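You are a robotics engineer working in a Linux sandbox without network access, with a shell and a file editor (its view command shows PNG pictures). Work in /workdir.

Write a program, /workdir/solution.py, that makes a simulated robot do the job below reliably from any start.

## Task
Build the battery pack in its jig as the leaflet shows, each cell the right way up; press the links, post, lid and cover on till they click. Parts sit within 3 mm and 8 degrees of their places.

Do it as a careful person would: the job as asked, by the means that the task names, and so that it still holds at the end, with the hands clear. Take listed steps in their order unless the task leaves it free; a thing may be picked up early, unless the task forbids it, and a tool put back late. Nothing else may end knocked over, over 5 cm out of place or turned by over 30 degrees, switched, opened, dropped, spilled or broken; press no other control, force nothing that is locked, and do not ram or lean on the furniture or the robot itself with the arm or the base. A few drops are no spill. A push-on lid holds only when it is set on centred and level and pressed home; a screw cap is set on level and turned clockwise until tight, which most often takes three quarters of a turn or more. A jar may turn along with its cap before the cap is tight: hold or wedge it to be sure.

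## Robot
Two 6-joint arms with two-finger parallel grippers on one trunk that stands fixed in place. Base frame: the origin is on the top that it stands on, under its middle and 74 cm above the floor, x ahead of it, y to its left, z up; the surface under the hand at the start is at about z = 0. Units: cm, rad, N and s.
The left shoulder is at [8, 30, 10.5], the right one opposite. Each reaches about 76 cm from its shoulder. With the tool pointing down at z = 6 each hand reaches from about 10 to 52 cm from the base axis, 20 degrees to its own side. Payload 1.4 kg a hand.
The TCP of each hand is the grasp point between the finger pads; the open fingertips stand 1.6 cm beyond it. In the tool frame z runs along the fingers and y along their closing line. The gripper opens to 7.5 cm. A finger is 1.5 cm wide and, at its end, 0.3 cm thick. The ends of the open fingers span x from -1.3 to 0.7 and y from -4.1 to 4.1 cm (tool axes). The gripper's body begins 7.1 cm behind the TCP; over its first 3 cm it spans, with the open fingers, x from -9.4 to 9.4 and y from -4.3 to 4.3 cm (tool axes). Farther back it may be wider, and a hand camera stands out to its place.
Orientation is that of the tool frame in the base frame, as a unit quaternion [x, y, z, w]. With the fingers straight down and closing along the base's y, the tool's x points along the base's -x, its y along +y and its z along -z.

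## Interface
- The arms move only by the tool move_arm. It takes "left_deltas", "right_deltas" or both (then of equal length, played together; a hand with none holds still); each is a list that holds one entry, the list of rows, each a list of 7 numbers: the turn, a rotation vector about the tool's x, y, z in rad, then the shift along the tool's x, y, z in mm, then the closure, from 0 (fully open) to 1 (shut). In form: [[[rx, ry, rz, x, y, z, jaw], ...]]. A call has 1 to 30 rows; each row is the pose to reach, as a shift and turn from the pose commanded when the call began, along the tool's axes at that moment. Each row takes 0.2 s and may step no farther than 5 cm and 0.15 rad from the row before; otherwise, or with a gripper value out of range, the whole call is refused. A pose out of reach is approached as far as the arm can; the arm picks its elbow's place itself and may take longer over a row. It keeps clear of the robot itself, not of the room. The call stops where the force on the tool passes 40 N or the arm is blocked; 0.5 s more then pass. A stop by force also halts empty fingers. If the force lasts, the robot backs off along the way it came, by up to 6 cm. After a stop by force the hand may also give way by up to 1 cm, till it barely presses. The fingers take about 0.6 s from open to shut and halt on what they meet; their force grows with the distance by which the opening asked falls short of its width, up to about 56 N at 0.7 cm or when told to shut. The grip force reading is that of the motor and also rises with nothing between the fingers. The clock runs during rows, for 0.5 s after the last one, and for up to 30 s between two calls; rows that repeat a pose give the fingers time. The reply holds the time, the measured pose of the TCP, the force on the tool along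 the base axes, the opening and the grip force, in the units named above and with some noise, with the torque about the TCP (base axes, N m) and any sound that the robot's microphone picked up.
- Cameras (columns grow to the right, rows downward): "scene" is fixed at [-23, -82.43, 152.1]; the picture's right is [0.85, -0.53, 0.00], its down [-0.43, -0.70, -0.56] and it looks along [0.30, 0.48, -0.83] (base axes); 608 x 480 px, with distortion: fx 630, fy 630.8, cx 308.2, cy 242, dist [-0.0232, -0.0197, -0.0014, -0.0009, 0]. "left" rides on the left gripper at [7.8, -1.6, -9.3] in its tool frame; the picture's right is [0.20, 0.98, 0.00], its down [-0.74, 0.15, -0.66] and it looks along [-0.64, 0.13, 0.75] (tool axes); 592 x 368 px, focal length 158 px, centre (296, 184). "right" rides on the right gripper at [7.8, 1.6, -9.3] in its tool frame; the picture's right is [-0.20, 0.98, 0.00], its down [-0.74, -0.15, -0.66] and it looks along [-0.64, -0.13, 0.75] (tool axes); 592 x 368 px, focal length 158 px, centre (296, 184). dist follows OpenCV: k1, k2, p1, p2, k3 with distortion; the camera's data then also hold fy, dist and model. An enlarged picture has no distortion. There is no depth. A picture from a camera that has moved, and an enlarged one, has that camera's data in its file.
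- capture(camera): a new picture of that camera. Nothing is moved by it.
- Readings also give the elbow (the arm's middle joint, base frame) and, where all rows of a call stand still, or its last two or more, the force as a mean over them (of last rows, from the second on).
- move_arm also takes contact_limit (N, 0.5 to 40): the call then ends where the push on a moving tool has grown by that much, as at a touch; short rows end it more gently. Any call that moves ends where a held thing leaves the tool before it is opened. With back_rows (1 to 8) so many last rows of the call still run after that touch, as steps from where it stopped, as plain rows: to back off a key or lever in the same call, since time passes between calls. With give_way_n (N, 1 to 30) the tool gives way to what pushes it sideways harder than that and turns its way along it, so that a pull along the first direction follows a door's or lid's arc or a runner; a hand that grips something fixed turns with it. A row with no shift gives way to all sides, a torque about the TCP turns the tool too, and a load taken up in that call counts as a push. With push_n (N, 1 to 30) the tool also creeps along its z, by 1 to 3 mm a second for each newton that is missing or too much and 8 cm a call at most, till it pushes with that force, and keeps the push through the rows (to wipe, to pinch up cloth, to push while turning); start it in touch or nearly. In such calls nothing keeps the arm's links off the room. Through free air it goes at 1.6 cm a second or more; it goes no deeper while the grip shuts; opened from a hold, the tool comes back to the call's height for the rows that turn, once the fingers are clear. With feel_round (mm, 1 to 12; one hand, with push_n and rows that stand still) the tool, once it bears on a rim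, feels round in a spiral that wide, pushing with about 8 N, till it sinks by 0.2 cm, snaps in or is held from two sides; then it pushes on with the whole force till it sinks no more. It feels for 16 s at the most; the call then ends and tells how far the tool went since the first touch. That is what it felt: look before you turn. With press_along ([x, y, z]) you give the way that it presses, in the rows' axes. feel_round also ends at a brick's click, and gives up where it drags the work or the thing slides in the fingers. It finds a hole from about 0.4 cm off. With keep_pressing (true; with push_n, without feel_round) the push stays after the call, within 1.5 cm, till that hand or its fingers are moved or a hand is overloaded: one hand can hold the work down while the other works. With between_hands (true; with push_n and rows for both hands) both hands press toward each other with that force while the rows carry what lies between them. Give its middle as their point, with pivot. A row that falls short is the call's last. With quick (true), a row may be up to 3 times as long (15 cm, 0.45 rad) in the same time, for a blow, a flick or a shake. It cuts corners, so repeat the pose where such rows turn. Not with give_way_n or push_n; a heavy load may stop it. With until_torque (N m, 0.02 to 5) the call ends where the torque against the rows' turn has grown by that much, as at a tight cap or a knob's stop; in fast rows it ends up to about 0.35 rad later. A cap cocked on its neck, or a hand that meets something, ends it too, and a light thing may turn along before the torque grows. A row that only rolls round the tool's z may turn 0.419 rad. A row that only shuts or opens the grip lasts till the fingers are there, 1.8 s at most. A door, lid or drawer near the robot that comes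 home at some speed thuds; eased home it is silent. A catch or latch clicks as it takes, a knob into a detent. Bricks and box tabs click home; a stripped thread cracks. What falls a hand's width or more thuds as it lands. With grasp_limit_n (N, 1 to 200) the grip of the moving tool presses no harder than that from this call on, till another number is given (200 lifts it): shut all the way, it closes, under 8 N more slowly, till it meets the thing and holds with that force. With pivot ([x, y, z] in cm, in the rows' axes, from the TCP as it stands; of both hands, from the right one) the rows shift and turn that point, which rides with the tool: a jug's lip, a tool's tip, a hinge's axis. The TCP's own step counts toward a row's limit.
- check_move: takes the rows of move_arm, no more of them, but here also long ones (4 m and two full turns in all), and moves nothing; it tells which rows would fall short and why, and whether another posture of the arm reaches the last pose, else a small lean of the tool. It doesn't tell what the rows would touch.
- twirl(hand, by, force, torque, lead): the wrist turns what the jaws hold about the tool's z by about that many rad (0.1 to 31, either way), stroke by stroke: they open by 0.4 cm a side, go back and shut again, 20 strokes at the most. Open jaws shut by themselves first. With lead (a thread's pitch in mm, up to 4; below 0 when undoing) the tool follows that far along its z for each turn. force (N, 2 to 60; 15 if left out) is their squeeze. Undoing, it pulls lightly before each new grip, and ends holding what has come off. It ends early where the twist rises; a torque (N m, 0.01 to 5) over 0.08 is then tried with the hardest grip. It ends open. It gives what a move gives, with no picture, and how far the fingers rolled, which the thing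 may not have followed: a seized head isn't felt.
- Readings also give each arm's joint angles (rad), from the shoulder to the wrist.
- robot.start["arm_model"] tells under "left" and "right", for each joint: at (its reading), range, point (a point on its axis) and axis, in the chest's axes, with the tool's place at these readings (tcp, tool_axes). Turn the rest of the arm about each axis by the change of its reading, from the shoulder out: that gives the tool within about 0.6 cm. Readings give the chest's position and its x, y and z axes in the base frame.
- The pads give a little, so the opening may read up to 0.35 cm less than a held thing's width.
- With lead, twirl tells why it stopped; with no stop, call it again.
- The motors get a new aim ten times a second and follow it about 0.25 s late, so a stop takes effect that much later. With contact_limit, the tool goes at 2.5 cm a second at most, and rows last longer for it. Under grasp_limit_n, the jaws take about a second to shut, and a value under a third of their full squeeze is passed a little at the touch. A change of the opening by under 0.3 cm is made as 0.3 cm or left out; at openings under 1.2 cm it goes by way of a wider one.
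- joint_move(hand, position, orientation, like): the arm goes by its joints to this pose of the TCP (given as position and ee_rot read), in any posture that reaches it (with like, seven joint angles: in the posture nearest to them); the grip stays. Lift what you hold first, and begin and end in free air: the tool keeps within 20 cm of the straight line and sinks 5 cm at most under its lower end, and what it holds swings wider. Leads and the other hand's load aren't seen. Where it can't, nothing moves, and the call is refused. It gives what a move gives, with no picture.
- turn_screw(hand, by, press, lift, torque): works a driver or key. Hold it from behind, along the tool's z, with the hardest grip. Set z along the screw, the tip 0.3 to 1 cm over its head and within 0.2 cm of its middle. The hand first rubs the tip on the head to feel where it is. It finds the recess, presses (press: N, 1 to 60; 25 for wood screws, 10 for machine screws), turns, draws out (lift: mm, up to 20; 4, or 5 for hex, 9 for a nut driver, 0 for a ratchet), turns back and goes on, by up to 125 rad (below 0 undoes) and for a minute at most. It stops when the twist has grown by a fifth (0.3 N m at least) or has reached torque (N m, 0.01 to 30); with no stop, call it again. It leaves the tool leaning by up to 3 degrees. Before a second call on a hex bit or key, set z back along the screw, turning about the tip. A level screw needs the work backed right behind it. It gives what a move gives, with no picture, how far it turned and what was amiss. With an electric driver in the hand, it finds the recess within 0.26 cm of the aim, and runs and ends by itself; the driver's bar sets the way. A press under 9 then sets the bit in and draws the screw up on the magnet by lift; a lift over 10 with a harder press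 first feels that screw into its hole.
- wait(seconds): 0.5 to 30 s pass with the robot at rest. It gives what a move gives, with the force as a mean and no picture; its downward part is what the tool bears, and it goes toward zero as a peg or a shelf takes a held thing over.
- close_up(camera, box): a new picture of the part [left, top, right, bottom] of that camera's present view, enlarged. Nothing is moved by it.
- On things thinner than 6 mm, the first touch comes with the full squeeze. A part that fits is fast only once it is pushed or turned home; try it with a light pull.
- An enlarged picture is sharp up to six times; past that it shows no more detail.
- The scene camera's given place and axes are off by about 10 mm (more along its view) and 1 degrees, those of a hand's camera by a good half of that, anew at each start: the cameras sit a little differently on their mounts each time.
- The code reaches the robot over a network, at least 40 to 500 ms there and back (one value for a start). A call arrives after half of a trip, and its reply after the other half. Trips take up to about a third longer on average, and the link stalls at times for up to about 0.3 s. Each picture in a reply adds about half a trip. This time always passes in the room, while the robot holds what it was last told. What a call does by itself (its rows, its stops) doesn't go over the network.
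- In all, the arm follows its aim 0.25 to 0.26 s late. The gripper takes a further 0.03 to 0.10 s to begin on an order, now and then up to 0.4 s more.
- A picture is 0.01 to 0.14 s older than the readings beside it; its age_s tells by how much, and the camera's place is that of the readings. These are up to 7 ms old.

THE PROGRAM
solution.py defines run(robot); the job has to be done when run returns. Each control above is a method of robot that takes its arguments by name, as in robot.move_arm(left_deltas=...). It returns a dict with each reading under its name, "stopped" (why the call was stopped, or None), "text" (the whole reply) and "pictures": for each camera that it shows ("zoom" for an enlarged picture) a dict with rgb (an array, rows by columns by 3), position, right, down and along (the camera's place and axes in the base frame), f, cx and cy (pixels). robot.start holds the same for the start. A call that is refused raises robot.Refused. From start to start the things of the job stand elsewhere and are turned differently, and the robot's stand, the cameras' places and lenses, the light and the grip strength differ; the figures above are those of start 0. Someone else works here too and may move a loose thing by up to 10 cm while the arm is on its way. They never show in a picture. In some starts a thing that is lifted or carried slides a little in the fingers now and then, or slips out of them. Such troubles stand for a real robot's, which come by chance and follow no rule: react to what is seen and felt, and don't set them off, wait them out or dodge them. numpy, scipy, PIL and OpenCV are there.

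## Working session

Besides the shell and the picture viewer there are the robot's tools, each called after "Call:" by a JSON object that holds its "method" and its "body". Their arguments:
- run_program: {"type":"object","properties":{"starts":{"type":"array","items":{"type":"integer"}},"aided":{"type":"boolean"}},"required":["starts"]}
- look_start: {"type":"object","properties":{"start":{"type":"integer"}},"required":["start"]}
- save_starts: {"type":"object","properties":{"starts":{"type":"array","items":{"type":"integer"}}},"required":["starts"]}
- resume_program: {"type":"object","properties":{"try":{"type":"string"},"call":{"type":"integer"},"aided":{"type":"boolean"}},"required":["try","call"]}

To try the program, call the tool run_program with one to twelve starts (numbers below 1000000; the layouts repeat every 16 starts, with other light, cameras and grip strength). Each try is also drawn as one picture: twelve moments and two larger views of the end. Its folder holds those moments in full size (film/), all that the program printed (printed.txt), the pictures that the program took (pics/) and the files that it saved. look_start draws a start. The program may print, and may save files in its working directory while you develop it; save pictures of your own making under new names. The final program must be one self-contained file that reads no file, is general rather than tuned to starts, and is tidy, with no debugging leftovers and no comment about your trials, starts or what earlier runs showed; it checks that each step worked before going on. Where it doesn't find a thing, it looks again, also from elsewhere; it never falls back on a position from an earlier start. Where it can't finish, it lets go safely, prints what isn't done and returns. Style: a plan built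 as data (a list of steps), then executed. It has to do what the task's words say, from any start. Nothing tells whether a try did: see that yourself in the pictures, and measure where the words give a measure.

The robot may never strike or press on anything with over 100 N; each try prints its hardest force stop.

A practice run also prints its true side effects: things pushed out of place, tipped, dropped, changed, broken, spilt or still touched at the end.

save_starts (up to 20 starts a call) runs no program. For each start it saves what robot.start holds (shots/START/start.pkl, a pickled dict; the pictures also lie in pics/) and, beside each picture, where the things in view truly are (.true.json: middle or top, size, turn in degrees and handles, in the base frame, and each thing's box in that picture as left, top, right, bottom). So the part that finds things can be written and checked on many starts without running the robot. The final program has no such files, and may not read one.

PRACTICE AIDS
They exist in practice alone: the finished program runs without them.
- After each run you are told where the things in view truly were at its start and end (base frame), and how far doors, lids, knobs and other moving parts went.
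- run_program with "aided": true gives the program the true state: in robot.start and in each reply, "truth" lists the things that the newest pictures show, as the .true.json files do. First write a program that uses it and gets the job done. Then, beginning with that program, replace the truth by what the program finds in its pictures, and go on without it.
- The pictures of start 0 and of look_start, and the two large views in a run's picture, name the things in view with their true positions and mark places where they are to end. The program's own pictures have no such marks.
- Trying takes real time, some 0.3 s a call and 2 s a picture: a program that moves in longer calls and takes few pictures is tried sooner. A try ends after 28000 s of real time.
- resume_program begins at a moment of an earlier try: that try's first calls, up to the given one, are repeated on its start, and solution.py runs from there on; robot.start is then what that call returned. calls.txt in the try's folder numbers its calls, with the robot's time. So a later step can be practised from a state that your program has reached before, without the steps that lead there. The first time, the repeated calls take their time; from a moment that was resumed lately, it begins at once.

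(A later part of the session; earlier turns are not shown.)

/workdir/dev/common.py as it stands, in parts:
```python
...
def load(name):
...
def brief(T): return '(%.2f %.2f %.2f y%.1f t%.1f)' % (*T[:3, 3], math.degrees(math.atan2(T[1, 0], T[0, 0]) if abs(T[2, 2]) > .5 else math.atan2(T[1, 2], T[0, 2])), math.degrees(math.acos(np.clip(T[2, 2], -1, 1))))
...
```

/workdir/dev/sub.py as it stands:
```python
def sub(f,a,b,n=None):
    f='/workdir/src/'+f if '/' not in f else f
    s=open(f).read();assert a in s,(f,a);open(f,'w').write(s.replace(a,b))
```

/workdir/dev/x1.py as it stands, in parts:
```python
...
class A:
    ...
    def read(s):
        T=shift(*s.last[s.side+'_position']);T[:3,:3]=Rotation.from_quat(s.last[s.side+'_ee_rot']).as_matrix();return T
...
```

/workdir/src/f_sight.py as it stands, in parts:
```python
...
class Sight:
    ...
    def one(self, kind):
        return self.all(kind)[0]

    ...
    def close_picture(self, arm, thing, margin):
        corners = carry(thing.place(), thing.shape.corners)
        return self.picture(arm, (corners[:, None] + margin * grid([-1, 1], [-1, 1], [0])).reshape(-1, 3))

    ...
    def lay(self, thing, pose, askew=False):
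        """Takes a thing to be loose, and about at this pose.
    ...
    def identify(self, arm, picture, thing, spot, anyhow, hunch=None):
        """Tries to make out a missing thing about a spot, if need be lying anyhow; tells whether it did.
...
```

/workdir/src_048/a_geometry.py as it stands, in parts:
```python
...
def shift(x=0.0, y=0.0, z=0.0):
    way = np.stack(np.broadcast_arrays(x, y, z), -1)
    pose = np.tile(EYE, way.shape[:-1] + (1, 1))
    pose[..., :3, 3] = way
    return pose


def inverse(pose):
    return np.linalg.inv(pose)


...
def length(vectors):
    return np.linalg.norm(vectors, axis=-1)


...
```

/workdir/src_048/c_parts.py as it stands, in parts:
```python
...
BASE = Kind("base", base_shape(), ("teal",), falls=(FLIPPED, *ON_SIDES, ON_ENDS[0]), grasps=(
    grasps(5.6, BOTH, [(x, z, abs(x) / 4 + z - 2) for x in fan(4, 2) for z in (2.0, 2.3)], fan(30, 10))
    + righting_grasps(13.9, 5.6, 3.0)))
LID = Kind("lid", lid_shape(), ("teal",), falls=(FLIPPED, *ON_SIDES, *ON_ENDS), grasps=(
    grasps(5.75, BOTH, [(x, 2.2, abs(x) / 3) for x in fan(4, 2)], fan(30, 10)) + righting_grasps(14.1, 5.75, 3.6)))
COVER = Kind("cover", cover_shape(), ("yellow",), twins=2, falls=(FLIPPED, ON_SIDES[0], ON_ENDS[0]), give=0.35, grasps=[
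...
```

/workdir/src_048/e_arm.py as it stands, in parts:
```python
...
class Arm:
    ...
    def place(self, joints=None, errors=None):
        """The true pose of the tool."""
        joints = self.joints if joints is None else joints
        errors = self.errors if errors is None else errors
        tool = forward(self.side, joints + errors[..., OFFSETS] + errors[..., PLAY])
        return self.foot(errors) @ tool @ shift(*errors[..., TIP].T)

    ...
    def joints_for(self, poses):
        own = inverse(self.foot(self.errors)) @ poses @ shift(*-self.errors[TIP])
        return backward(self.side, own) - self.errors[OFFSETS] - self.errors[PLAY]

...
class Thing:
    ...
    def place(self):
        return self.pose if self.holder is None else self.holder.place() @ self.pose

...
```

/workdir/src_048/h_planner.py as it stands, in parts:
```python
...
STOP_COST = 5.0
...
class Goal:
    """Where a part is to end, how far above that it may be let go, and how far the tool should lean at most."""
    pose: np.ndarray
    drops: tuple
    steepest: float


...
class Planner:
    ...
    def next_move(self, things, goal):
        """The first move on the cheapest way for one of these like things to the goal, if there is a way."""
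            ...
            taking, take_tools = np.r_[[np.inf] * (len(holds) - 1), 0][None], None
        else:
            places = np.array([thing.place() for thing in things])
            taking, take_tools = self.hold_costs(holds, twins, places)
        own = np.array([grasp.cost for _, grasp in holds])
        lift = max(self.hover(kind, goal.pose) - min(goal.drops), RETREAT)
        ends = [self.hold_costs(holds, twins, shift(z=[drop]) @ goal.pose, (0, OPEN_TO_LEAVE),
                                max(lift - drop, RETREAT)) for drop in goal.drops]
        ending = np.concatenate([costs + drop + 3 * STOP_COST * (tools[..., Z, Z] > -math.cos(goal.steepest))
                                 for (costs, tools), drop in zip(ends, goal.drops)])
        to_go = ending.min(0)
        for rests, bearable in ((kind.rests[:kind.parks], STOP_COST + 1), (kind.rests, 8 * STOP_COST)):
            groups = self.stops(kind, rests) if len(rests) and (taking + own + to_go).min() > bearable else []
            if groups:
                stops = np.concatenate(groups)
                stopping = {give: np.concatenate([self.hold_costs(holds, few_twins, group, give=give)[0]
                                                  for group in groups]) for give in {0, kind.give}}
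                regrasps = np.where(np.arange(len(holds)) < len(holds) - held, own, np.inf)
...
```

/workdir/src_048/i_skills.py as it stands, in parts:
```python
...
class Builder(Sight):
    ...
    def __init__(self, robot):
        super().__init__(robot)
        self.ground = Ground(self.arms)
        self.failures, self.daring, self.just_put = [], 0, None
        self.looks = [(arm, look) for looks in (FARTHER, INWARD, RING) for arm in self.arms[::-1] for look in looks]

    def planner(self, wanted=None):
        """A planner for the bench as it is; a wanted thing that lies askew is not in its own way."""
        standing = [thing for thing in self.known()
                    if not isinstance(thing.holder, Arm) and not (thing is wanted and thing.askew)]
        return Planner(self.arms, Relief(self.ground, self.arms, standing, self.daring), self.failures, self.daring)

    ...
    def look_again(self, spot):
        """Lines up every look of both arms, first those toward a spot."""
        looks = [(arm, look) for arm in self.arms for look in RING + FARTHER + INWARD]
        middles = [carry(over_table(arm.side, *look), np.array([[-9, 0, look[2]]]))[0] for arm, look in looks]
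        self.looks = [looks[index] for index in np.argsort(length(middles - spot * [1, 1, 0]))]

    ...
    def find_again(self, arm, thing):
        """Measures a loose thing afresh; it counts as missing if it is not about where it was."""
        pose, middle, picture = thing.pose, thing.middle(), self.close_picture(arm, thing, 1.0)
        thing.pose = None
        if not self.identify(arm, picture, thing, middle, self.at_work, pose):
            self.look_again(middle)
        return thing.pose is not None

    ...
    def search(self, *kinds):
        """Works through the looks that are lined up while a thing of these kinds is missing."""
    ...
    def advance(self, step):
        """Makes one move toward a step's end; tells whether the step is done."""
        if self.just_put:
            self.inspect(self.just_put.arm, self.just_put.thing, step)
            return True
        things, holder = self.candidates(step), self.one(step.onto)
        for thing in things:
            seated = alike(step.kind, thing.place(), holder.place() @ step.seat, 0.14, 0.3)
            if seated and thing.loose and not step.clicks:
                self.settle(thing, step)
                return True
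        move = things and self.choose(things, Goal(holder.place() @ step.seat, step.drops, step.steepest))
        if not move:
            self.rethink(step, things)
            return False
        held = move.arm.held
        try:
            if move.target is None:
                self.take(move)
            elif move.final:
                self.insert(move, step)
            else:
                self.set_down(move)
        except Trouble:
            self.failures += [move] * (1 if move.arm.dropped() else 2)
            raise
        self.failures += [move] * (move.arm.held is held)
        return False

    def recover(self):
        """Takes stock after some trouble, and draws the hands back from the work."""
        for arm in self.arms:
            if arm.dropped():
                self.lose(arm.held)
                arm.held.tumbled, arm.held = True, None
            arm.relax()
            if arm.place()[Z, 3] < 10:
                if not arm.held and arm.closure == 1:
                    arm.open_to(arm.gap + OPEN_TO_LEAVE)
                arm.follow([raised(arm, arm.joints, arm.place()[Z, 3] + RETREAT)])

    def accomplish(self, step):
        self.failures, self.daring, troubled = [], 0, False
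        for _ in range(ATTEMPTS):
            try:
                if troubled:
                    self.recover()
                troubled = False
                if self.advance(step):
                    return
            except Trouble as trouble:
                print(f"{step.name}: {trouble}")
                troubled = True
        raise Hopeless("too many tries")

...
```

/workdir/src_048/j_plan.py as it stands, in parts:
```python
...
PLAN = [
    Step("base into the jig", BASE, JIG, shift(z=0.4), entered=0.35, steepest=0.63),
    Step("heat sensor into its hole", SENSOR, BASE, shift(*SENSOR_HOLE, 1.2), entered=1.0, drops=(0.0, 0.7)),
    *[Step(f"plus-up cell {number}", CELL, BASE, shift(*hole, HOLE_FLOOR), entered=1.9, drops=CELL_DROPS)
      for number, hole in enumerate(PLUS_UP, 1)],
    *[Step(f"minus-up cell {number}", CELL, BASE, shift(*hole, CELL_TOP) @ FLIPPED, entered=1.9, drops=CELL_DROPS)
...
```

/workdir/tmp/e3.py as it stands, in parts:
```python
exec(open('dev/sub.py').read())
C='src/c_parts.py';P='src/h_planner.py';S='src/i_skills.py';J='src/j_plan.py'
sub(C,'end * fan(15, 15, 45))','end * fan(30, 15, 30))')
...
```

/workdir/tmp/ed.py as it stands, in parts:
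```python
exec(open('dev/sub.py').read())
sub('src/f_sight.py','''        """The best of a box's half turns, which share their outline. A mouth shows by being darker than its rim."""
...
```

```bash
cd /workdir; grep -n -E "ACCOMPLISH|RECOVER|NEXT_MOVE|TEXT|END" runs/049_start1661/out.txt | cut -c1-200 | head -30; n=$(grep -n "ACCOMPLISH terminal" runs/049_start1661/out.txt | cut -d: -f1); tail -n +$n runs/049_start1661/out.txt | cut -c1-170 | head -150
```

```text
2:NEXT_MOVE right cell (29.97 -10.92 4.60 y21.9 t180.0) w2.2 tool [ 29.97 -10.92   5.  ] tilt 0  drop 0.00 final False cpu 0.2/2
14:NEXT_MOVE right cell (30.13 -11.12 7.49 y162.0 t179.2) w2.2 tool [ 32.88 -37.3    7.08] tilt 0 (32.92 -37.15 4.99 y-81.6 t179.8) drop 1.80 final True cpu 0.2/3
32:ACCOMPLISH minus-up cell 5 ============================== cpu 3.8/5
33:NEXT_MOVE right link (29.66 -56.80 0.00 y46.2 t0.1) w1.6 tool [ 29.66 -56.8    2.  ] tilt 0  drop 0.00 final False cpu 0.0/5
49:NEXT_MOVE right link (29.43 -56.67 3.01 y46.1 t0.7) w1.6 tool [ 31.92 -30.42   6.79] tilt 1 (31.94 -30.48 4.96 y-81.6 t0.1) drop 0.00 final True cpu 0.0/8
68:ACCOMPLISH link 1 ============================== cpu 4.1/9
69:NEXT_MOVE right link (38.08 -55.47 0.01 y19.8 t0.0) w1.6 tool [ 38.08 -55.47   2.01] tilt 0  drop 0.00 final False cpu 0.0/9
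81:NEXT_MOVE right link (37.95 -55.32 3.01 y19.8 t0.9) w1.6 tool [ 29.4  -30.89   6.99] tilt 0 (29.39 -30.83 4.98 y-81.6 t0.1) drop 0.00 final True cpu 0.0/10
100:ACCOMPLISH link 2 ============================== cpu 2.7/12
101:NEXT_MOVE right link (46.29 -60.68 -0.01 y122.4 t0.1) w1.6 tool [ 46.1  -60.39   1.93] tilt 20  drop 0.00 final False cpu 0.0/12
117:NEXT_MOVE right link (46.31 -60.85 3.41 y-57.4 t0.9) w1.6 tool [ 32.7  -35.59   6.82] tilt 20 (32.74 -35.80 4.95 y-81.6 t0.0) drop 0.00 final True cpu 0.0/13
135:ACCOMPLISH link 3 ============================== cpu 2.7/15
136:NEXT_MOVE right link (39.83 -65.26 -0.00 y95.0 t0.0) w1.6 tool [ 39.8  -64.92   1.94] tilt 20  drop 0.00 final False cpu 0.0/15
149:NEXT_MOVE right link (39.63 -65.35 2.78 y-85.3 t0.5) w1.6 tool [ 30.16 -35.88   7.21] tilt 20 (30.21 -36.20 4.98 y-81.5 t0.1) drop 0.00 final True cpu 0.0/16
167:ACCOMPLISH link 4 ============================== cpu 2.7/17
168:NEXT_MOVE right post (13.65 -62.73 1.00 y66.0 t90.0) w2.6 tool [ 15.32 -58.98   1.96] tilt 45  drop 0.00 final False cpu 4.3/22
187:NEXT_MOVE right post (13.60 -62.63 4.15 y66.2 t90.6) w2.6 tool [ 15.16 -49.1    3.93] tilt 45 (14.50 -49.50 0.00 y30.0 t0.0) drop 0.00 final False cpu 5.5/31
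195:NEXT_MOVE right post (14.50 -49.50 0.00 y30.0 t0.0) w2.6 tool [ 14.5 -49.5   4.3] tilt 0  drop 0.00 final False cpu 0.0/31
207:NEXT_MOVE right post (14.33 -49.36 3.07 y29.4 t0.3) w2.6 tool [ 30.15 -26.63   9.1 ] tilt 0 (30.13 -26.65 4.96 y-81.5 t0.2) drop 0.00 final True cpu 0.0/34
226:ACCOMPLISH terminal post ============================== cpu 18.9/36
227:NEXT_MOVE right lid (29.46 -73.52 -0.01 y175.4 t0.1) w5.8 tool [ 25.31 -73.18   3.18] tilt 10  drop 0.00 final False cpu 0.0/36
239:NEXT_MOVE right lid (29.35 -73.12 2.52 y175.0 t1.3) w5.8 tool [ 31.56 -36.12   5.8 ] tilt 10 (30.92 -31.97 2.76 y-81.4 t0.1) drop 0.00 final True cpu 0.0/38
267:RECOVER 1
270:NEXT_MOVE right lid (31.09 -31.92 10.71 y-81.8 t0.2) w5.8 tool [ 31.57 -36.11   5.79] tilt 9 (30.93 -31.97 2.77 y-81.4 t0.1) drop 0.00 final True cpu 0.0/40
299:RECOVER 2
302:NEXT_MOVE right lid (30.93 -31.79 10.82 y-81.5 t0.4) w5.8 tool [19.12 -2.4   3.01] tilt 9 (15.50 -4.50 0.00 y30.0 t0.0) drop 0.00 final False cpu 1.7/42
310:NEXT_MOVE right lid (15.50 -4.50 0.00 y30.0 t0.0) w5.8 tool [15.35 -4.59  3.18] tilt 10  drop 0.00 final False cpu 0.0/43
326:NEXT_MOVE right lid (15.56 -4.48 3.05 y30.1 t0.1) w5.8 tool [ 30.92 -31.93   5.99] tilt 10 (30.93 -31.97 2.76 y-81.4 t0.1) drop 0.00 final True cpu 0.0/46
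351:ACCOMPLISH lid ============================== cpu 11.1/47
352:NEXT_MOVE right cover (15.36 -42.19 0.00 y34.3 t0.0) w3.1 tool [ 15.36 -42.2    2.3 ] tilt 0  drop 0.00 final False cpu 0.0/47
ACCOMPLISH terminal post ============================== cpu 18.9/36
NEXT_MOVE right lid (29.46 -73.52 -0.01 y175.4 t0.1) w5.8 tool [ 25.31 -73.18   3.18] tilt 10  drop 0.00 final False cpu 0.0/36
  P r t761.6 n28 [ 25.52 -74.02  10.49] off [ 1.41 -2.76  2.22] w F [-1.  3. -0.] g3.20 
  P r t762.6 n1 [ 25.52 -74.03  10.48] off [1.08 1.65 4.41] c F [-0.  0.  1.] g7.20 
VIEW missing  cpu 0.2/37
  M 58 r lid e0.89 p0.43 OK (29.25 -73.44 -0.08 y175.0 t0.2) step [-0.08 -0.1  -0.34  2.17 -0.62 -0.73]
  M 59 r lid e0.75 p0.50 OK (29.25 -73.44 -0.09 y-5.0 t0.1) step [  0.08   0.1   -1.3  -10.28  -0.21  -0.91]
  M 60 r lid e0.50 p0.43 -- (28.05 -73.34 -0.19 y-5.2 t0.2) step [ 0.17  0.15 -2.77  3.45 -0.03 -1.88]
  P r t765.4 n2 [ 25.09 -72.92   6.  ] off [-0.62  1.86 -1.78] w F [0. 1. 0.] g7.20 
  P r t767.3 n4 [ 25.13 -73.1    3.14] off [-0.14  0.14 -0.43] w F [ 1. -4.  1.] g7.20 
  P r t768.8 n1 [ 25.11 -73.03   2.95] off [ 1.5  -0.76  5.54] c F [-1.  2.  0.] g5.67 
  P r t770.5 n5 [ 25.17 -72.84   5.58] off [ 0.53  1.96 -3.76] w F [ 0. -3. -2.] g5.67 
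  M 61 r lid e1.00 p0.38 OK (29.35 -73.12 2.52 y175.0 t1.3) step [-0.43  0.28 -0.22 -0.04 -0.1  -0.59]
NEXT_MOVE right lid (29.35 -73.12 2.52 y175.0 t1.3) w5.8 tool [ 31.56 -36.12   5.8 ] tilt 10 (30.92 -31.97 2.76 y-81.4 t0.1) drop 0.00 final True cpu 0.0/38
  P r t779.5 n35 [ 31.63 -36.31  13.33] off [ 1.31 -2.38  2.89] c F [-0. -0.  1.] g5.67 
  M 62 r base e0.00 p0.00 -- (30.92 -31.97 0.36 y-81.4 t0.1) step [ 0.  0.  0. -0.  0.  0.]
  M 63 r jig e0.88 p0.59 OK (30.72 -31.89 -0.03 y-81.2 t0.2) step [-0.14  0.03  0.23 -0.49 -1.06 -0.09]
  M 64 r lid e0.93 p0.30 OK (31.03 -32.23 10.28 y-81.4 t0.6) step [ 0.02  0.19 -0.05  0.01  0.    0.29]
  P r t781.3 n1 [ 31.54 -36.21  13.06] off [-0.24 -1.01  0.37] w F [ 3. -2. -1.] g5.67 
  P r t782.1 n1 [ 31.58 -36.06  12.93] off [ 0.18  0.53 -1.  ] w F [-4.  2. -2.] g5.67 
  P r t783.2 n2 [ 31.48 -36.15  11.93] off [-0.82 -0.36 -1.98] w F [1. 0. 0.] g5.67 
  P r t784.2 n2 [ 31.44 -35.99  11.01] off [-1.24  1.22 -1.17] w F [-0. -0. -1.] g5.67 
  P r t785.6 n4 [ 31.46 -36.07  10.16] off [-1.07  0.39 -0.54] w F [0. 0. 0.] g5.67 
  P r t787.0 n4 [ 31.55 -36.03   9.31] off [-0.21  0.79 -0.44] w F [0. 0. 2.] g5.67 
  P r t788.5 n4 [ 31.54 -36.15   8.5 ] off [-0.21 -0.43 -0.16] w F [ 1. -0.  1.] g5.67 
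  P r t789.9 n4 [ 31.55 -36.12   7.68] off [-0.13 -0.11 -0.21] w F [ 2. -1.  1.] g5.67 
  P r t791.3 n4 [ 31.47 -35.99   6.75] off [-0.95  1.2  -1.31] w F [-0.  0. -0.] g5.67 
  P r t792.7 n4 [ 31.46 -36.13   5.95] off [-1.06 -0.22  0.08] w F [ 0. -0.  1.] g5.67 
EASE lid 0.17 in
  P r t793.6 n1 [ 31.51 -36.13   5.92] off [-0.55 -0.2   7.33] c F [ 2. -1.  4.] g5.67 
  P r t794.6 n2 [ 31.52 -36.01   5.81] off [-0.45  0.98 12.21] c F [ 2. -3.  8.] g5.67 
  P r t795.6 n2 [ 31.5  -36.04   5.71] off [-0.62  0.74 17.25] c F [ 2. -4. 12.] g5.67 
  P r t796.6 n2 [ 31.52 -36.06   5.65] off [-0.5   0.46 22.67] c F [ 3. -4. 15.] g5.67 
  P r t797.7 n2 [ 31.51 -36.03   5.62] off [-0.51  0.76 28.32] c F [ 2. -5. 18.] g5.67 
  P r t798.7 n2 [ 31.48 -35.99   5.57] off [-0.91  1.18 33.88] c F [ 1. -6. 23.] g5.67 
  P r t799.7 n2 [ 31.36 -35.94   5.46] off [-2.13  1.87 38.78] c F [ 1. -5. 26.] g5.67 
  P r t800.7 n2 [ 31.29 -35.92   5.37] off [-2.82  2.08 43.81] c F [ 1. -6. 28.] g5.67 
  P r t801.7 n2 [ 31.28 -35.92   5.31] off [-2.92  2.09 49.28] c F [ 0. -7. 31.] g5.67 
  P r t802.8 n2 [ 31.2  -35.92   5.05] off [-3.7   2.33 52.63] c F [-0. -7. 33.] g5.67 
  P r t805.2 n9 [ 31.31 -35.96   5.81] off [ -2.57   1.46 -77.19] w F [-1. -2.  5.] g5.67 
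  P r t808.6 n14 [ 31.66 -36.04  13.72] off [0.08 0.52 1.22] c F [-2.  2. -2.] g5.67 
RECOVER 1
  P l t809.5 n1 [22.92 42.48 17.84] off [0.14 0.25 2.32] c F [-0. -0.  1.] g0.00 
  P r t810.3 n1 [ 31.68 -36.06  13.73] off [ 0.2  -0.19  0.19] c F [ 0. -1. -0.] g5.67 
NEXT_MOVE right lid (31.09 -31.92 10.71 y-81.8 t0.2) w5.8 tool [ 31.57 -36.11   5.79] tilt 9 (30.93 -31.97 2.77 y-81.4 t0.1) drop 0.00 final True cpu 0.0/40
  P r t811.9 n4 [ 31.38 -36.32  13.3 ] off [-1.87 -2.06 -2.26] w F [2. 1. 1.] g5.67 
  M 65 r base e0.00 p0.00 -- (30.92 -31.97 0.37 y-81.4 t0.1) step [-0. -0.  0.  0. -0.  0.]
  M 66 r jig e0.81 p0.69 OK (30.78 -31.95 -0.02 y-81.5 t0.2) step [-0.06  0.   -0.12  0.18 -0.53 -0.05]
  M 67 r lid e0.95 p0.30 OK (30.74 -32.14 10.32 y-81.2 t0.4) step [-0.02  0.31 -0.   -0.1  -0.03  0.35]
  P r t814.0 n1 [ 31.52 -36.09  13.01] off [-0.51  0.11  0.  ] w F [ 2. -1.  0.] g5.67 
  P r t815.1 n2 [ 31.63 -35.99  12.25] off [0.65 1.09 0.35] w F [-0. -1.  1.] g5.67 
  P r t816.6 n4 [ 31.59 -36.08  11.47] off [0.24 0.24 0.24] w F [1. 0. 0.] g5.67 
  P r t818.0 n4 [ 31.5  -36.03  10.62] off [-0.69  0.67 -0.49] w F [0. 0. 1.] g5.67 
  P r t819.4 n4 [ 31.5  -36.03   9.94] off [-0.69  0.71  1.15] w F [-1.  0. -1.] g5.67 
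  P r t820.9 n4 [ 31.5  -36.07   9.23] off [-0.7   0.34  0.89] w F [ 0. -1.  1.] g5.67 
  P r t822.3 n4 [ 31.53 -36.02   8.55] off [-0.35  0.85  1.19] w F [-1. -1.  1.] g5.67 
  P r t823.7 n4 [ 31.56 -36.03   7.72] off [-0.12  0.69 -0.23] w F [ 1. -1.  1.] g5.67 
  P r t824.7 n2 [ 31.53 -36.03   6.94] off [-0.35  0.73  0.12] w F [1. 0. 1.] g5.67 
  P r t825.7 n2 [ 31.49 -36.03   6.22] off [-0.76  0.75  0.83] w F [1. 0. 1.] g5.67 
  P r t826.5 n1 [ 31.46 -36.02   6.1 ] off [-1.06  0.86  1.71] w F [-1. -0. -0.] g5.67 
EASE lid 0.32 in
  P r t827.6 n2 [ 31.58 -35.91   5.88] off [0.11 1.93 7.07] c F [ 0. -3.  6.] g5.67 
  P r t828.8 n2 [ 31.5  -35.91   5.82] off [-0.66  1.89 12.42] c F [ 3. -4.  7.] g5.67 
  P r t829.8 n2 [ 31.54 -35.9    5.72] off [-0.27  1.98 17.42] c F [ 2. -5. 10.] g5.67 
  P r t830.9 n2 [ 31.52 -35.95   5.64] off [-0.45  1.53 22.69] c F [ 2. -6. 15.] g5.67 
  P r t832.0 n2 [ 31.5  -35.95   5.61] off [-0.68  1.67 28.33] c F [ 1. -7. 19.] g5.67 
  P r t833.0 n2 [ 31.47 -35.93   5.56] off [-1.05  2.36 33.81] c F [ 1. -6. 22.] g5.67 
  P r t834.0 n2 [ 31.42 -35.91   5.44] off [-1.69  2.88 38.63] c F [ 0. -6. 25.] g5.67 
  P r t835.1 n2 [ 31.32 -35.88   5.33] off [-2.69  3.39 43.58] c F [-0. -6. 28.] g5.67 
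  P r t836.1 n2 [ 31.31 -35.89   5.29] off [-2.78  3.31 49.16] c F [-1. -6. 31.] g5.67 
  P r t837.1 n2 [ 31.24 -35.89   5.02] off [-3.43  3.61 52.41] c F [-1. -6. 33.] g5.67 
  P r t839.5 n9 [ 31.39 -35.93   5.83] off [ -1.79   1.73 -76.86] w F [ 2. -3.  4.] g5.67 
  P r t843.0 n14 [ 31.52 -35.9   13.83] off [-1.16  1.73  0.87] c F [-3.  1. -2.] g5.67 
RECOVER 2
  P l t843.8 n1 [22.88 42.5  17.74] off [-0.37  0.22 -1.01] c F [-1. -0. -0.] g0.00 
  P r t844.6 n1 [ 31.54 -35.92  13.84] off [ 0.21 -0.19  0.1 ] c F [ 1. -0. -1.] g5.67 
NEXT_MOVE right lid (30.93 -31.79 10.82 y-81.5 t0.4) w5.8 tool [19.12 -2.4   3.01] tilt 9 (15.50 -4.50 0.00 y30.0 t0.0) drop 0.00 final False cpu 1.7/42
  P r t855.0 n36 [19.02 -2.34  5.92] off [0.82 1.45 4.14] c F [-2. -3. -1.] g5.67 
  M 68 r lid e0.95 p0.38 OK (15.41 -4.54 2.91 y30.2 t0.2) step [ 0.19 -0.3   0.03  0.06  0.02 -0.1 ]
  P r t856.9 n4 [19.18 -2.34  3.65] off [0.55 0.54 0.55] w F [-0.  1.  1.] g5.67 
  P r t858.5 n5 [19.02 -2.42  3.1 ] off [-1.07 -0.35  3.59] w F [-1. -0.  1.] g5.67 
  P r t859.4 n1 [19.05 -2.48  3.19] off [ 0.38 -0.57  0.82] c F [-0. -0. -1.] g5.67 
  P r t860.7 n1 [19.06 -2.47  3.19] off [ 0.48 -0.46  0.83] c F [-1. -1. -1.] g6.37 
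  P r t862.3 n5 [19.18 -2.44  6.49] off [1.14 0.28 3.02] w F [-0.  0. -1.] g6.37 
NEXT_MOVE right lid (15.50 -4.50 0.00 y30.0 t0.0) w5.8 tool [15.35 -4.59  3.18] tilt 10  drop 0.00 final False cpu 0.0/43
  P r t863.2 n1 [19.19 -2.44  6.49] off [-1.56 -0.37 -3.68] c F [-0.  0. -2.] g6.37 
  P r t865.8 n8 [15.23 -4.58 10.12] off [-1.2   0.09 -0.66] w F [ 1. -1. -0.] g6.37 
  P r t866.8 n1 [15.23 -4.58 10.11] off [0.35 0.5  0.89] c F [ 1. -1.  0.] g7.28 
  M 69 r rack e0.89 p0.85 OK (32.14 -6.29 0.16 y98.7 t0.4) step [-0.22 -0.15  0.04  1.05 -1.16  0.96]
VIEW missing  cpu 0.9/44
  M 70 r lid e0.85 p0.59 OK (15.48 -4.54 -0.01 y30.2 t0.1) step [-0.09  0.05  0.15 -0.36 -0.31 -0.14]
  M 71 r lid e0.76 p0.63 OK (15.48 -4.54 -0.01 y-149.8 t0.1) step [ 0.06 -0.1  -0.2   0.65 -1.03 -0.1 ]
  M 72 r lid e0.85 p0.59 OK (15.48 -4.55 -0.01 y30.1 t0.1) step [ -0.1    0.05   0.91 -12.78   1.39  -0.11]
  P r t870.1 n2 [15.3  -4.68  6.23] off [-0.27 -0.58  0.43] w F [-0.  1.  1.] g7.28 
  P r t872.1 n5 [15.18 -4.74  3.03] off [-1.45 -1.19 -1.49] w F [1. 1. 1.] g7.28 
  P r t872.9 n1 [15.45 -4.76  3.29] off [ 1.21 -1.38  1.11] w F [-1.  2. -1.] g7.28 
  P r t873.7 n1 [15.38 -4.49  3.2 ] off [0.51 1.35 0.21] w F [-0. -3. -0.] g7.28 
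  P r t875.2 n1 [15.4  -4.49  3.21] off [ 0.12 -1.39  2.09] c F [ 0. -2.  0.] g5.69 
  P r t876.9 n5 [15.51 -4.55  6.26] off [ 1.05 -0.5   0.53] w F [-0. -0. -2.] g5.69 
  M 73 r lid e0.96 p0.44 OK (15.56 -4.48 3.05 y30.1 t0.1) step [-0.19  0.2   0.25 -0.2  -0.01 -0.18]
NEXT_MOVE right lid (15.56 -4.48 3.05 y30.1 t0.1) w5.8 tool [ 30.92 -31.93   5.99] tilt 10 (30.93 -31.97 2.76 y-81.4 t0.1) drop 0.00 final True cpu 0.0/46
  P r t885.9 n35 [ 30.81 -31.87  13.74] off [-0.01  1.65 -1.39] c F [ 3. -0.  1.] g5.69 
  M 74 r base e0.70 p0.34 OK (30.87 -32.04 0.37 y-81.5 t0.2) step [-0.07 -0.03 -0.04  0.68 -0.59  0.05]
  M 75 r lid e0.96 p0.46 OK (30.91 -31.88 10.55 y-81.5 t0.4) step [ 0.13  0.    0.   -0.07  0.12  0.23]
  P r t887.6 n1 [ 30.83 -31.94  13.06] off [-0.77  0.16 -1.55] w F [-1.  0.  1.] g5.69 
  P r t888.4 n1 [ 30.91 -31.93  13.31] off [0.03 0.26 0.95] w F [ 1.  0. -1.] g5.69 
  P r t889.8 n4 [ 30.97 -31.83  12.62] off [0.68 1.18 1.09] w F [ 2. -1.  1.] g5.69 
  P r t891.2 n4 [ 30.94 -31.89  11.66] off [ 0.33  0.6  -1.68] w F [2. 1. 1.] g5.69 
  P r t892.2 n2 [ 30.81 -31.92  10.88] off [-0.92  0.32  0.24] w F [ 2. -1.  0.] g5.69 
  P r t893.7 n4 [ 30.95 -31.91   9.97] off [ 0.42  0.39 -1.13] w F [ 0. -0.  1.] g5.69 
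  P r t894.7 n2 [ 30.88 -31.9    9.1 ] off [-0.23  0.5  -0.65] w F [ 3. -0.  0.] g5.69 
  P r t896.1 n4 [ 30.94 -31.98   8.15] off [ 0.31 -0.31 -1.49] w F [0. 0. 0.] g5.69 
  P r t897.2 n2 [ 30.97 -31.86   7.39] off [0.66 0.95 0.37] w F [ 1.  0. -1.] g5.69 
  P r t898.6 n4 [ 30.96 -31.92   6.36] off [ 0.6   0.27 -2.27] w F [ 0. -0.  1.] g5.69 
EASE lid 0.38 in
  P r t899.6 n2 [ 30.95 -31.86   6.03] off [0.47 0.93 6.56] c F [0. 0. 5.] g5.69 
  P r t900.6 n2 [ 30.95 -31.85   5.99] off [ 0.47  1.03 12.12] c F [2. 0. 9.] g5.69 
  P r t901.7 n2 [ 30.9  -31.83   5.88] off [-0.04  1.23 16.98] c F [ 1. -0. 14.] g5.69  heard: snap
  P r t902.7 n2 [ 30.88 -31.77   5.98] off [-0.2   0.57  1.03] c F [-1.  1. -1.] g5.69 
  P r t903.7 n1 [ 31.12 -31.76   6.01] off [2.2  0.66 1.38] c F [-0.  0.  0.] g6.40 
  P r t905.3 n5 [ 31.16 -31.82   9.14] off [ 0.4  -0.62  1.28] w F [ 0. -0. -2.] g6.40 
  P r t906.1 n1 [ 31.19 -31.78  11.98] off [ 0.27  0.4  -0.16] w F [ 0.  0. -2.] g6.40 
  M 76 r base e0.78 p0.19 OK (30.89 -31.90 0.37 y-81.4 t0.2) step [-0.03  0.06  0.05 -0.92 -0.12  0.02]
  M 77 r lid e0.91 p0.63 OK (30.91 -31.95 2.81 y-81.5 t0.2) step [-0.04  0.02 -0.11 -0.13  0.04  0.34]
INSPECT lid cpu 0.5/47
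ACCOMPLISH lid ============================== cpu 11.1/47
NEXT_MOVE right cover (15.36 -42.19 0.00 y34.3 t0.0) w3.1 tool [ 15.36 -42.2    2.3 ] tilt 0  drop 0.00 final False cpu 0.0/47
  P r t908.5 n1 [ 31.19 -31.87  12.01] off [ 0.02  1.51 -4.56] c F [ 1.  0. -1.] g4.60 
  P r t916.6 n32 [ 15.38 -42.04   9.36] off [0.82 1.12 2.71] c F [1. 0. 2.] g4.60 
VIEW missing  cpu 0.4/48
  M 78 r cover e0.98 p0.98 OK (15.29 -42.12 0.09 y34.0 t0.3) step [ 0.31  0.12 -0.27 -0.17  1.06  0.83]
  M 79 r cover e0.98 p0.98 OK (15.29 -42.12 0.09 y33.9 t0.3) step [ 0.29  0.12 20.27 -0.41  1.88  0.88]
  M 80 r cover e0.17 p0.79 -- (15.50 -42.20 -0.01 y66.3 t0.0) step [-0.03  0.01  0.43  1.72 -1.04 -0.1 ]
  P r t919.4 n2 [ 15.33 -42.13   5.2 ] off [-0.21 -0.07 -1.1 ] w F [0. 0. 2.] g4.60 
  P r t921.3 n5 [ 15.36 -42.08   2.2 ] off [ 0.16  0.4  -1.09] w F [0. 1. 1.] g4.60 
  P r t922.3 n1 [ 15.35 -42.09   2.17] off [ 1.83 -1.42  2.81] c F [2. 0. 0.] g3.04 
  P r t924.0 n5 [ 15.39 -42.04   5.19] off [0.45 0.51 0.13] w F [-0.  0. -2.] g3.04 
  M 81 r cover e0.99 p0.99 OK (15.31 -42.07 3.10 y34.6 t0.8) step [ 0.08 -0.54  0.32 -0.69  0.06  0.66]
NEXT_MOVE right cover (15.32 -42.07 3.09 y34.6 t0.8) w3.1 tool [ 30.11 -26.52   9.72] tilt 0 (30.12 -26.63 7.62 y-81.4 t0.1) drop 0.00 final True cpu 0.0/50
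  P r t929.7 n22 [ 30.21 -26.51  12.51] off [ 1.02  0.12 -0.96] w F [ 2. -1.  2.] g3.04 
  M 82 r lid e0.92 p0.88 OK (30.85 -31.86 2.77 y-81.3 t0.2) step [-0.08 -0.1   0.16 -1.19 -0.49  0.04]
  M 83 r cover e1.00 p0.97 OK (30.23 -26.69 10.43 y98.7 t0.7) step [ 0.01 -0.43  0.05 -0.12 -0.    0.1 ]
  P r t931.4 n1 [ 30.02 -26.41  12.38] off [-0.55  0.26  2.85] w F [2. 1. 1.] g3.04 
  P r t932.2 n1 [ 30.16 -26.55  11.84] off [ 0.86 -1.16 -2.55] w F [1. 0. 1.] g3.04 
  P r t933.0 n1 [ 29.96 -26.47  12.16] off [-1.09 -0.31  0.7 ] w F [ 0. -0. -1.] g3.04 
  P r t933.8 n1 [ 30.15 -26.41  11.92] off [ 0.79  0.27 -1.7 ] w F [ 0.  0. -0.] g3.04 
  P r t934.6 n1 [ 29.98 -26.5   12.02] off [-0.9  -0.59 -0.7 ] w F [-0.  1. -2.] g3.04 
  P r t935.7 n2 [ 30.11 -26.4   11.45] off [0.36 0.4  2.27] w F [ 1. -0.  1.] g3.04 
  P r t937.1 n4 [ 30.11 -26.41  10.63] off [ 0.42  0.23 -0.23] w F [ 0. -0.  1.] g3.04 
  P r t938.1 n2 [ 30.13 -26.49  10.3 ] off [ 0.59 -0.48  2.43] w F [ 1. -1.  1.] g3.04 
```

```bash
cd /workdir && cat > tmp/m2.py <<'EOF'
import re,glob,numpy as np,math
rows=[]
for f in sorted(glob.glob('runs/0[2-9]*/out.txt')):
    L=open(f).read().split('\n')
    for i,l in enumerate(L):
        m=re.match(r'NEXT_MOVE (\w+) (lid|base) \(.*?\) w[\d.]+ tool \[\s*([-\d.]+)\s+([-\d.]+)\s+([-\d.]+)\s*\] tilt (\d+) \(([-\d.]+) ([-\d.]+) ([-\d.]+) y([-\d.]+).*final True',l)
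        if m and m.group(2)=='lid':
            x,y,z,tilt,X,Y,Z,yaw=map(float,m.groups()[2:])
            off=(x-X)*math.cos(math.radians(yaw))+(y-Y)*math.sin(math.radians(yaw))
            F=0;click=False;ease=False
            for k in L[i+1:]:
                if k.startswith(('NEXT_MOVE','ACCOMPLISH','RECOVER')): break
                ease|=k.startswith('EASE')
                mm=re.search(r'F \[(.*?)\]',k)
                if mm and not click: F=max(F,float(mm.group(1).split()[2]))
                if 'snap' in k or 'click' in k: click=True
            if ease: rows.append((round(off,1),tilt,F,click,f.split('/')[1]))
rows.sort()
for r in rows:
    if abs(r[0])>1.2 or not r[3] or r[2]>22: print(r)
c=[r for r in rows if abs(r[0])<=1.2];print(len(c),np.percentile([r[2] for r in c],[10,50,90,100]))
EOF
python3 tmp/m2.py
```

```text
(4.1, 9.0, 15.0, True, '033_start77')
(4.1, 10.0, 34.0, False, '033_start77')
(4.2, 9.0, 33.0, False, '049_start1661')
(4.2, 10.0, 33.0, False, '049_start1661')
79 [ 9.8 12.  17.  19. ]
```

```bash
cd /workdir && cat > tmp/e1.py <<'EOF'
exec(open('dev/sub.py').read())
sub('src/h_planner.py','''    """Where a part is to end, how far above that it may be let go, and how far the tool should lean at most."""
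    pose: np.ndarray
    drops: tuple
    steepest: float
''','''    """Where a part is to end, how far above that it may be let go, how far the tool should lean at most,
    and whether it has to be pressed."""
    pose: np.ndarray
    drops: tuple
    steepest: float
    pressed: bool

    def awkward(self, tools):
        """Which tool poses lean too far, or would press the part far off its middle."""
        off_middle = length((tools - self.pose)[..., :2, 3]) > 3
        return (tools[..., Z, Z] > -math.cos(self.steepest)) | (off_middle & self.pressed)
''')
sub('src/h_planner.py','''3 * STOP_COST * (tools[..., Z, Z] > -math.cos(goal.steepest))
''','''3 * STOP_COST * goal.awkward(tools)
''')
sub('src/i_skills.py','''Goal(holder.place() @ step.seat, step.drops, step.steepest))''','''Goal(holder.place() @ step.seat, step.drops, step.steepest, step.clicks))''')
sub('src/i_skills.py','''        """Measures a loose thing afresh; it counts as missing if it is not about where it was."""
        pose, middle, picture = thing.pose, thing.middle(), self.close_picture(arm, thing, 1.0)
        thing.pose = None
        if not self.identify(arm, picture, thing, middle, self.at_work, pose):
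            self.look_again(middle)
''','''        """Measures a loose thing afresh. It counts as missing if it cannot be made out about where it was,
        unless other looks have found it just there again and again."""
        pose, askew, middle, picture = thing.pose, thing.askew, thing.middle(), self.close_picture(arm, thing, 1.0)
        thing.pose = None
        if not self.identify(arm, picture, thing, middle, self.at_work, pose):
            self.missed.append(middle)
            if sum(length(middle - spot) < 0.7 for spot in self.missed) > 2:
                self.lay(thing, pose, askew)
            else:
                self.look_again(middle)
''')
sub('src/i_skills.py','''        self.failures, self.daring, self.just_put = [], 0, None
''','''        self.failures, self.missed, self.daring, self.just_put = [], [], 0, None
''')
sub('src/i_skills.py','''        """Takes stock after some trouble, and draws the hands back from the work."""
''','''        """Takes stock after some trouble, and draws the hands back from the work."""
        self.missed = []
''')
sub('src/i_skills.py','''        self.failures, self.daring, troubled = [], 0, False
''','''        self.failures, self.missed, self.daring, troubled = [], [], 0, False
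''')
EOF
python3 tmp/e1.py; awk 'length>120 {print FILENAME": "FNR}' src/*.py
cat > tmp/m3.py <<'EOF'
exec(open('dev/common.py').read())
import time
for run in ['runs/049_start1661','runs/033_start77']+sorted(glob.glob('runs/048_*'))[:12]:
    f=run+'/state_16.pkl'
    if not os.path.exists(f): continue
    try: w=load(f)
    except Exception as e: print(run,e);continue
    st=PLAN[17];lid=w.one(LID);t=time.time()
    g=Goal(w.one(BASE).place()@st.seat,st.drops,st.steepest,st.clicks)
    m=w.planner().next_move([lid],g)
    print(run,brief(lid.place()),m.arm.side,m.grasp.pose[:3,3],'%.1fs'%(time.time()-t),end=' ')
    a=m.arm;a.held=lid;a.width=m.grasp.width;lid.holder=a;lid.pose=inverse(m.grasp.pose);a.joints=a.joints_for(shift(z=3)@m.tool)
    m=w.planner().next_move([lid],g);print('then',m.final,brief(m.target))
EOF
python3 tmp/m3.py
```

```text
runs/049_start1661 (29.46 -73.52 -0.01 y175.4 t0.1) right [2.342 0.    3.14 ] 0.1s then True (30.92 -31.97 2.76 y-81.4 t0.1)
runs/033_start77 (34.20 -71.94 -0.00 y177.6 t0.1) right [ 0.342 -0.     3.14 ] 0.1s then True (33.86 -30.38 2.77 y-78.9 t0.1)
runs/048_start1653 (26.31 -50.81 -0.00 y-161.5 t0.0) right [ 0.174 -0.     3.185] 0.1s then True (28.01 -8.13 2.74 y-79.5 t0.2)
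runs/048_start1656 (21.39 -38.19 -0.00 y-96.9 t0.1) right [-0.174  0.     3.185] 0.2s then True (32.16 -32.79 2.73 y-80.9 t0.1)
runs/048_start1657 (38.01 -62.40 -0.01 y163.7 t0.1) right [ 0.174 -0.     3.185] 0.1s then True (30.26 -32.68 2.75 y-81.9 t0.1)
runs/048_start1658 (44.86 -32.12 -0.00 y121.4 t0.0) right [ 0.342 -0.     3.14 ] 0.1s then True (27.02 -0.13 2.73 y-81.7 t0.2)
runs/048_start1659 (49.69 -33.34 -0.01 y147.0 t0.0) right [ 0.342 -0.     3.14 ] 0.1s then True (27.84 0.28 2.83 y-81.6 t0.3)
runs/048_start1660 (39.85 -66.52 0.00 y-89.4 t0.1) right [-0.342  0.     3.14 ] 0.0s then True (31.99 -34.64 2.74 y-81.8 t0.2)
runs/048_start1662 (37.38 -32.57 0.01 y154.0 t0.0) right [ 0.174 -0.     3.185] 0.1s then True (28.45 -4.23 2.82 y-84.1 t0.1)
runs/048_start1665 (39.01 -12.95 -0.03 y90.7 t0.0) right [ 0.174 -0.     3.185] 0.1s then True (27.44 2.61 2.77 y-76.3 t0.2)
runs/048_start1667 (40.50 -25.54 -0.02 y-97.1 t0.1) right [ 0.174 -0.     3.185] 0.0s then True (26.51 2.09 2.81 y-80.2 t0.2)
runs/048_start1668 (49.39 -39.35 -0.02 y-137.5 t0.1) right [ 0.174 -0.     3.185] 0.0s then True (28.26 -7.88 2.74 y-79.9 t0.1)
runs/048_start1671 (48.97 -30.38 -0.01 y142.0 t0.0) right [ 0.174 -0.     3.185] 0.0s then True (28.24 1.79 2.77 y-84.0 t0.3)
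```

```bash
cd /workdir && sed -i 's|grasps(5.75, BOTH, \[(x, 2.2, abs(x) / 3) for x in fan(4, 2)\]|grasps(5.75, BOTH, [(x, 2.2, abs(x)) for x in fan(4, 2)]|' src/c_parts.py && grep -n "5.75, BOTH" src/c_parts.py && python3 tmp/m3.py | head -3 && cp -r src src_050 && dev/mk.sh dev/hooks.py
```

```text
176:    grasps(5.75, BOTH, [(x, 2.2, abs(x)) for x in fan(4, 2)], fan(30, 10)) + righting_grasps(14.1, 5.75, 3.6)))
runs/049_start1661 (29.46 -73.52 -0.01 y175.4 t0.1) right [2.342 0.    3.14 ] 1.7s then True (30.92 -31.97 2.76 y-81.4 t0.1)
runs/033_start77 (34.20 -71.94 -0.00 y177.6 t0.1) right [ 0.342 -0.     3.14 ] 0.0s then True (33.86 -30.38 2.77 y-78.9 t0.1)
runs/048_start1653 (26.31 -50.81 -0.00 y-161.5 t0.0) right [ 0.174 -0.     3.185] 0.0s then True (28.01 -8.13 2.74 y-79.5 t0.2)
import 0.7s
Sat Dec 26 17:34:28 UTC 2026
```

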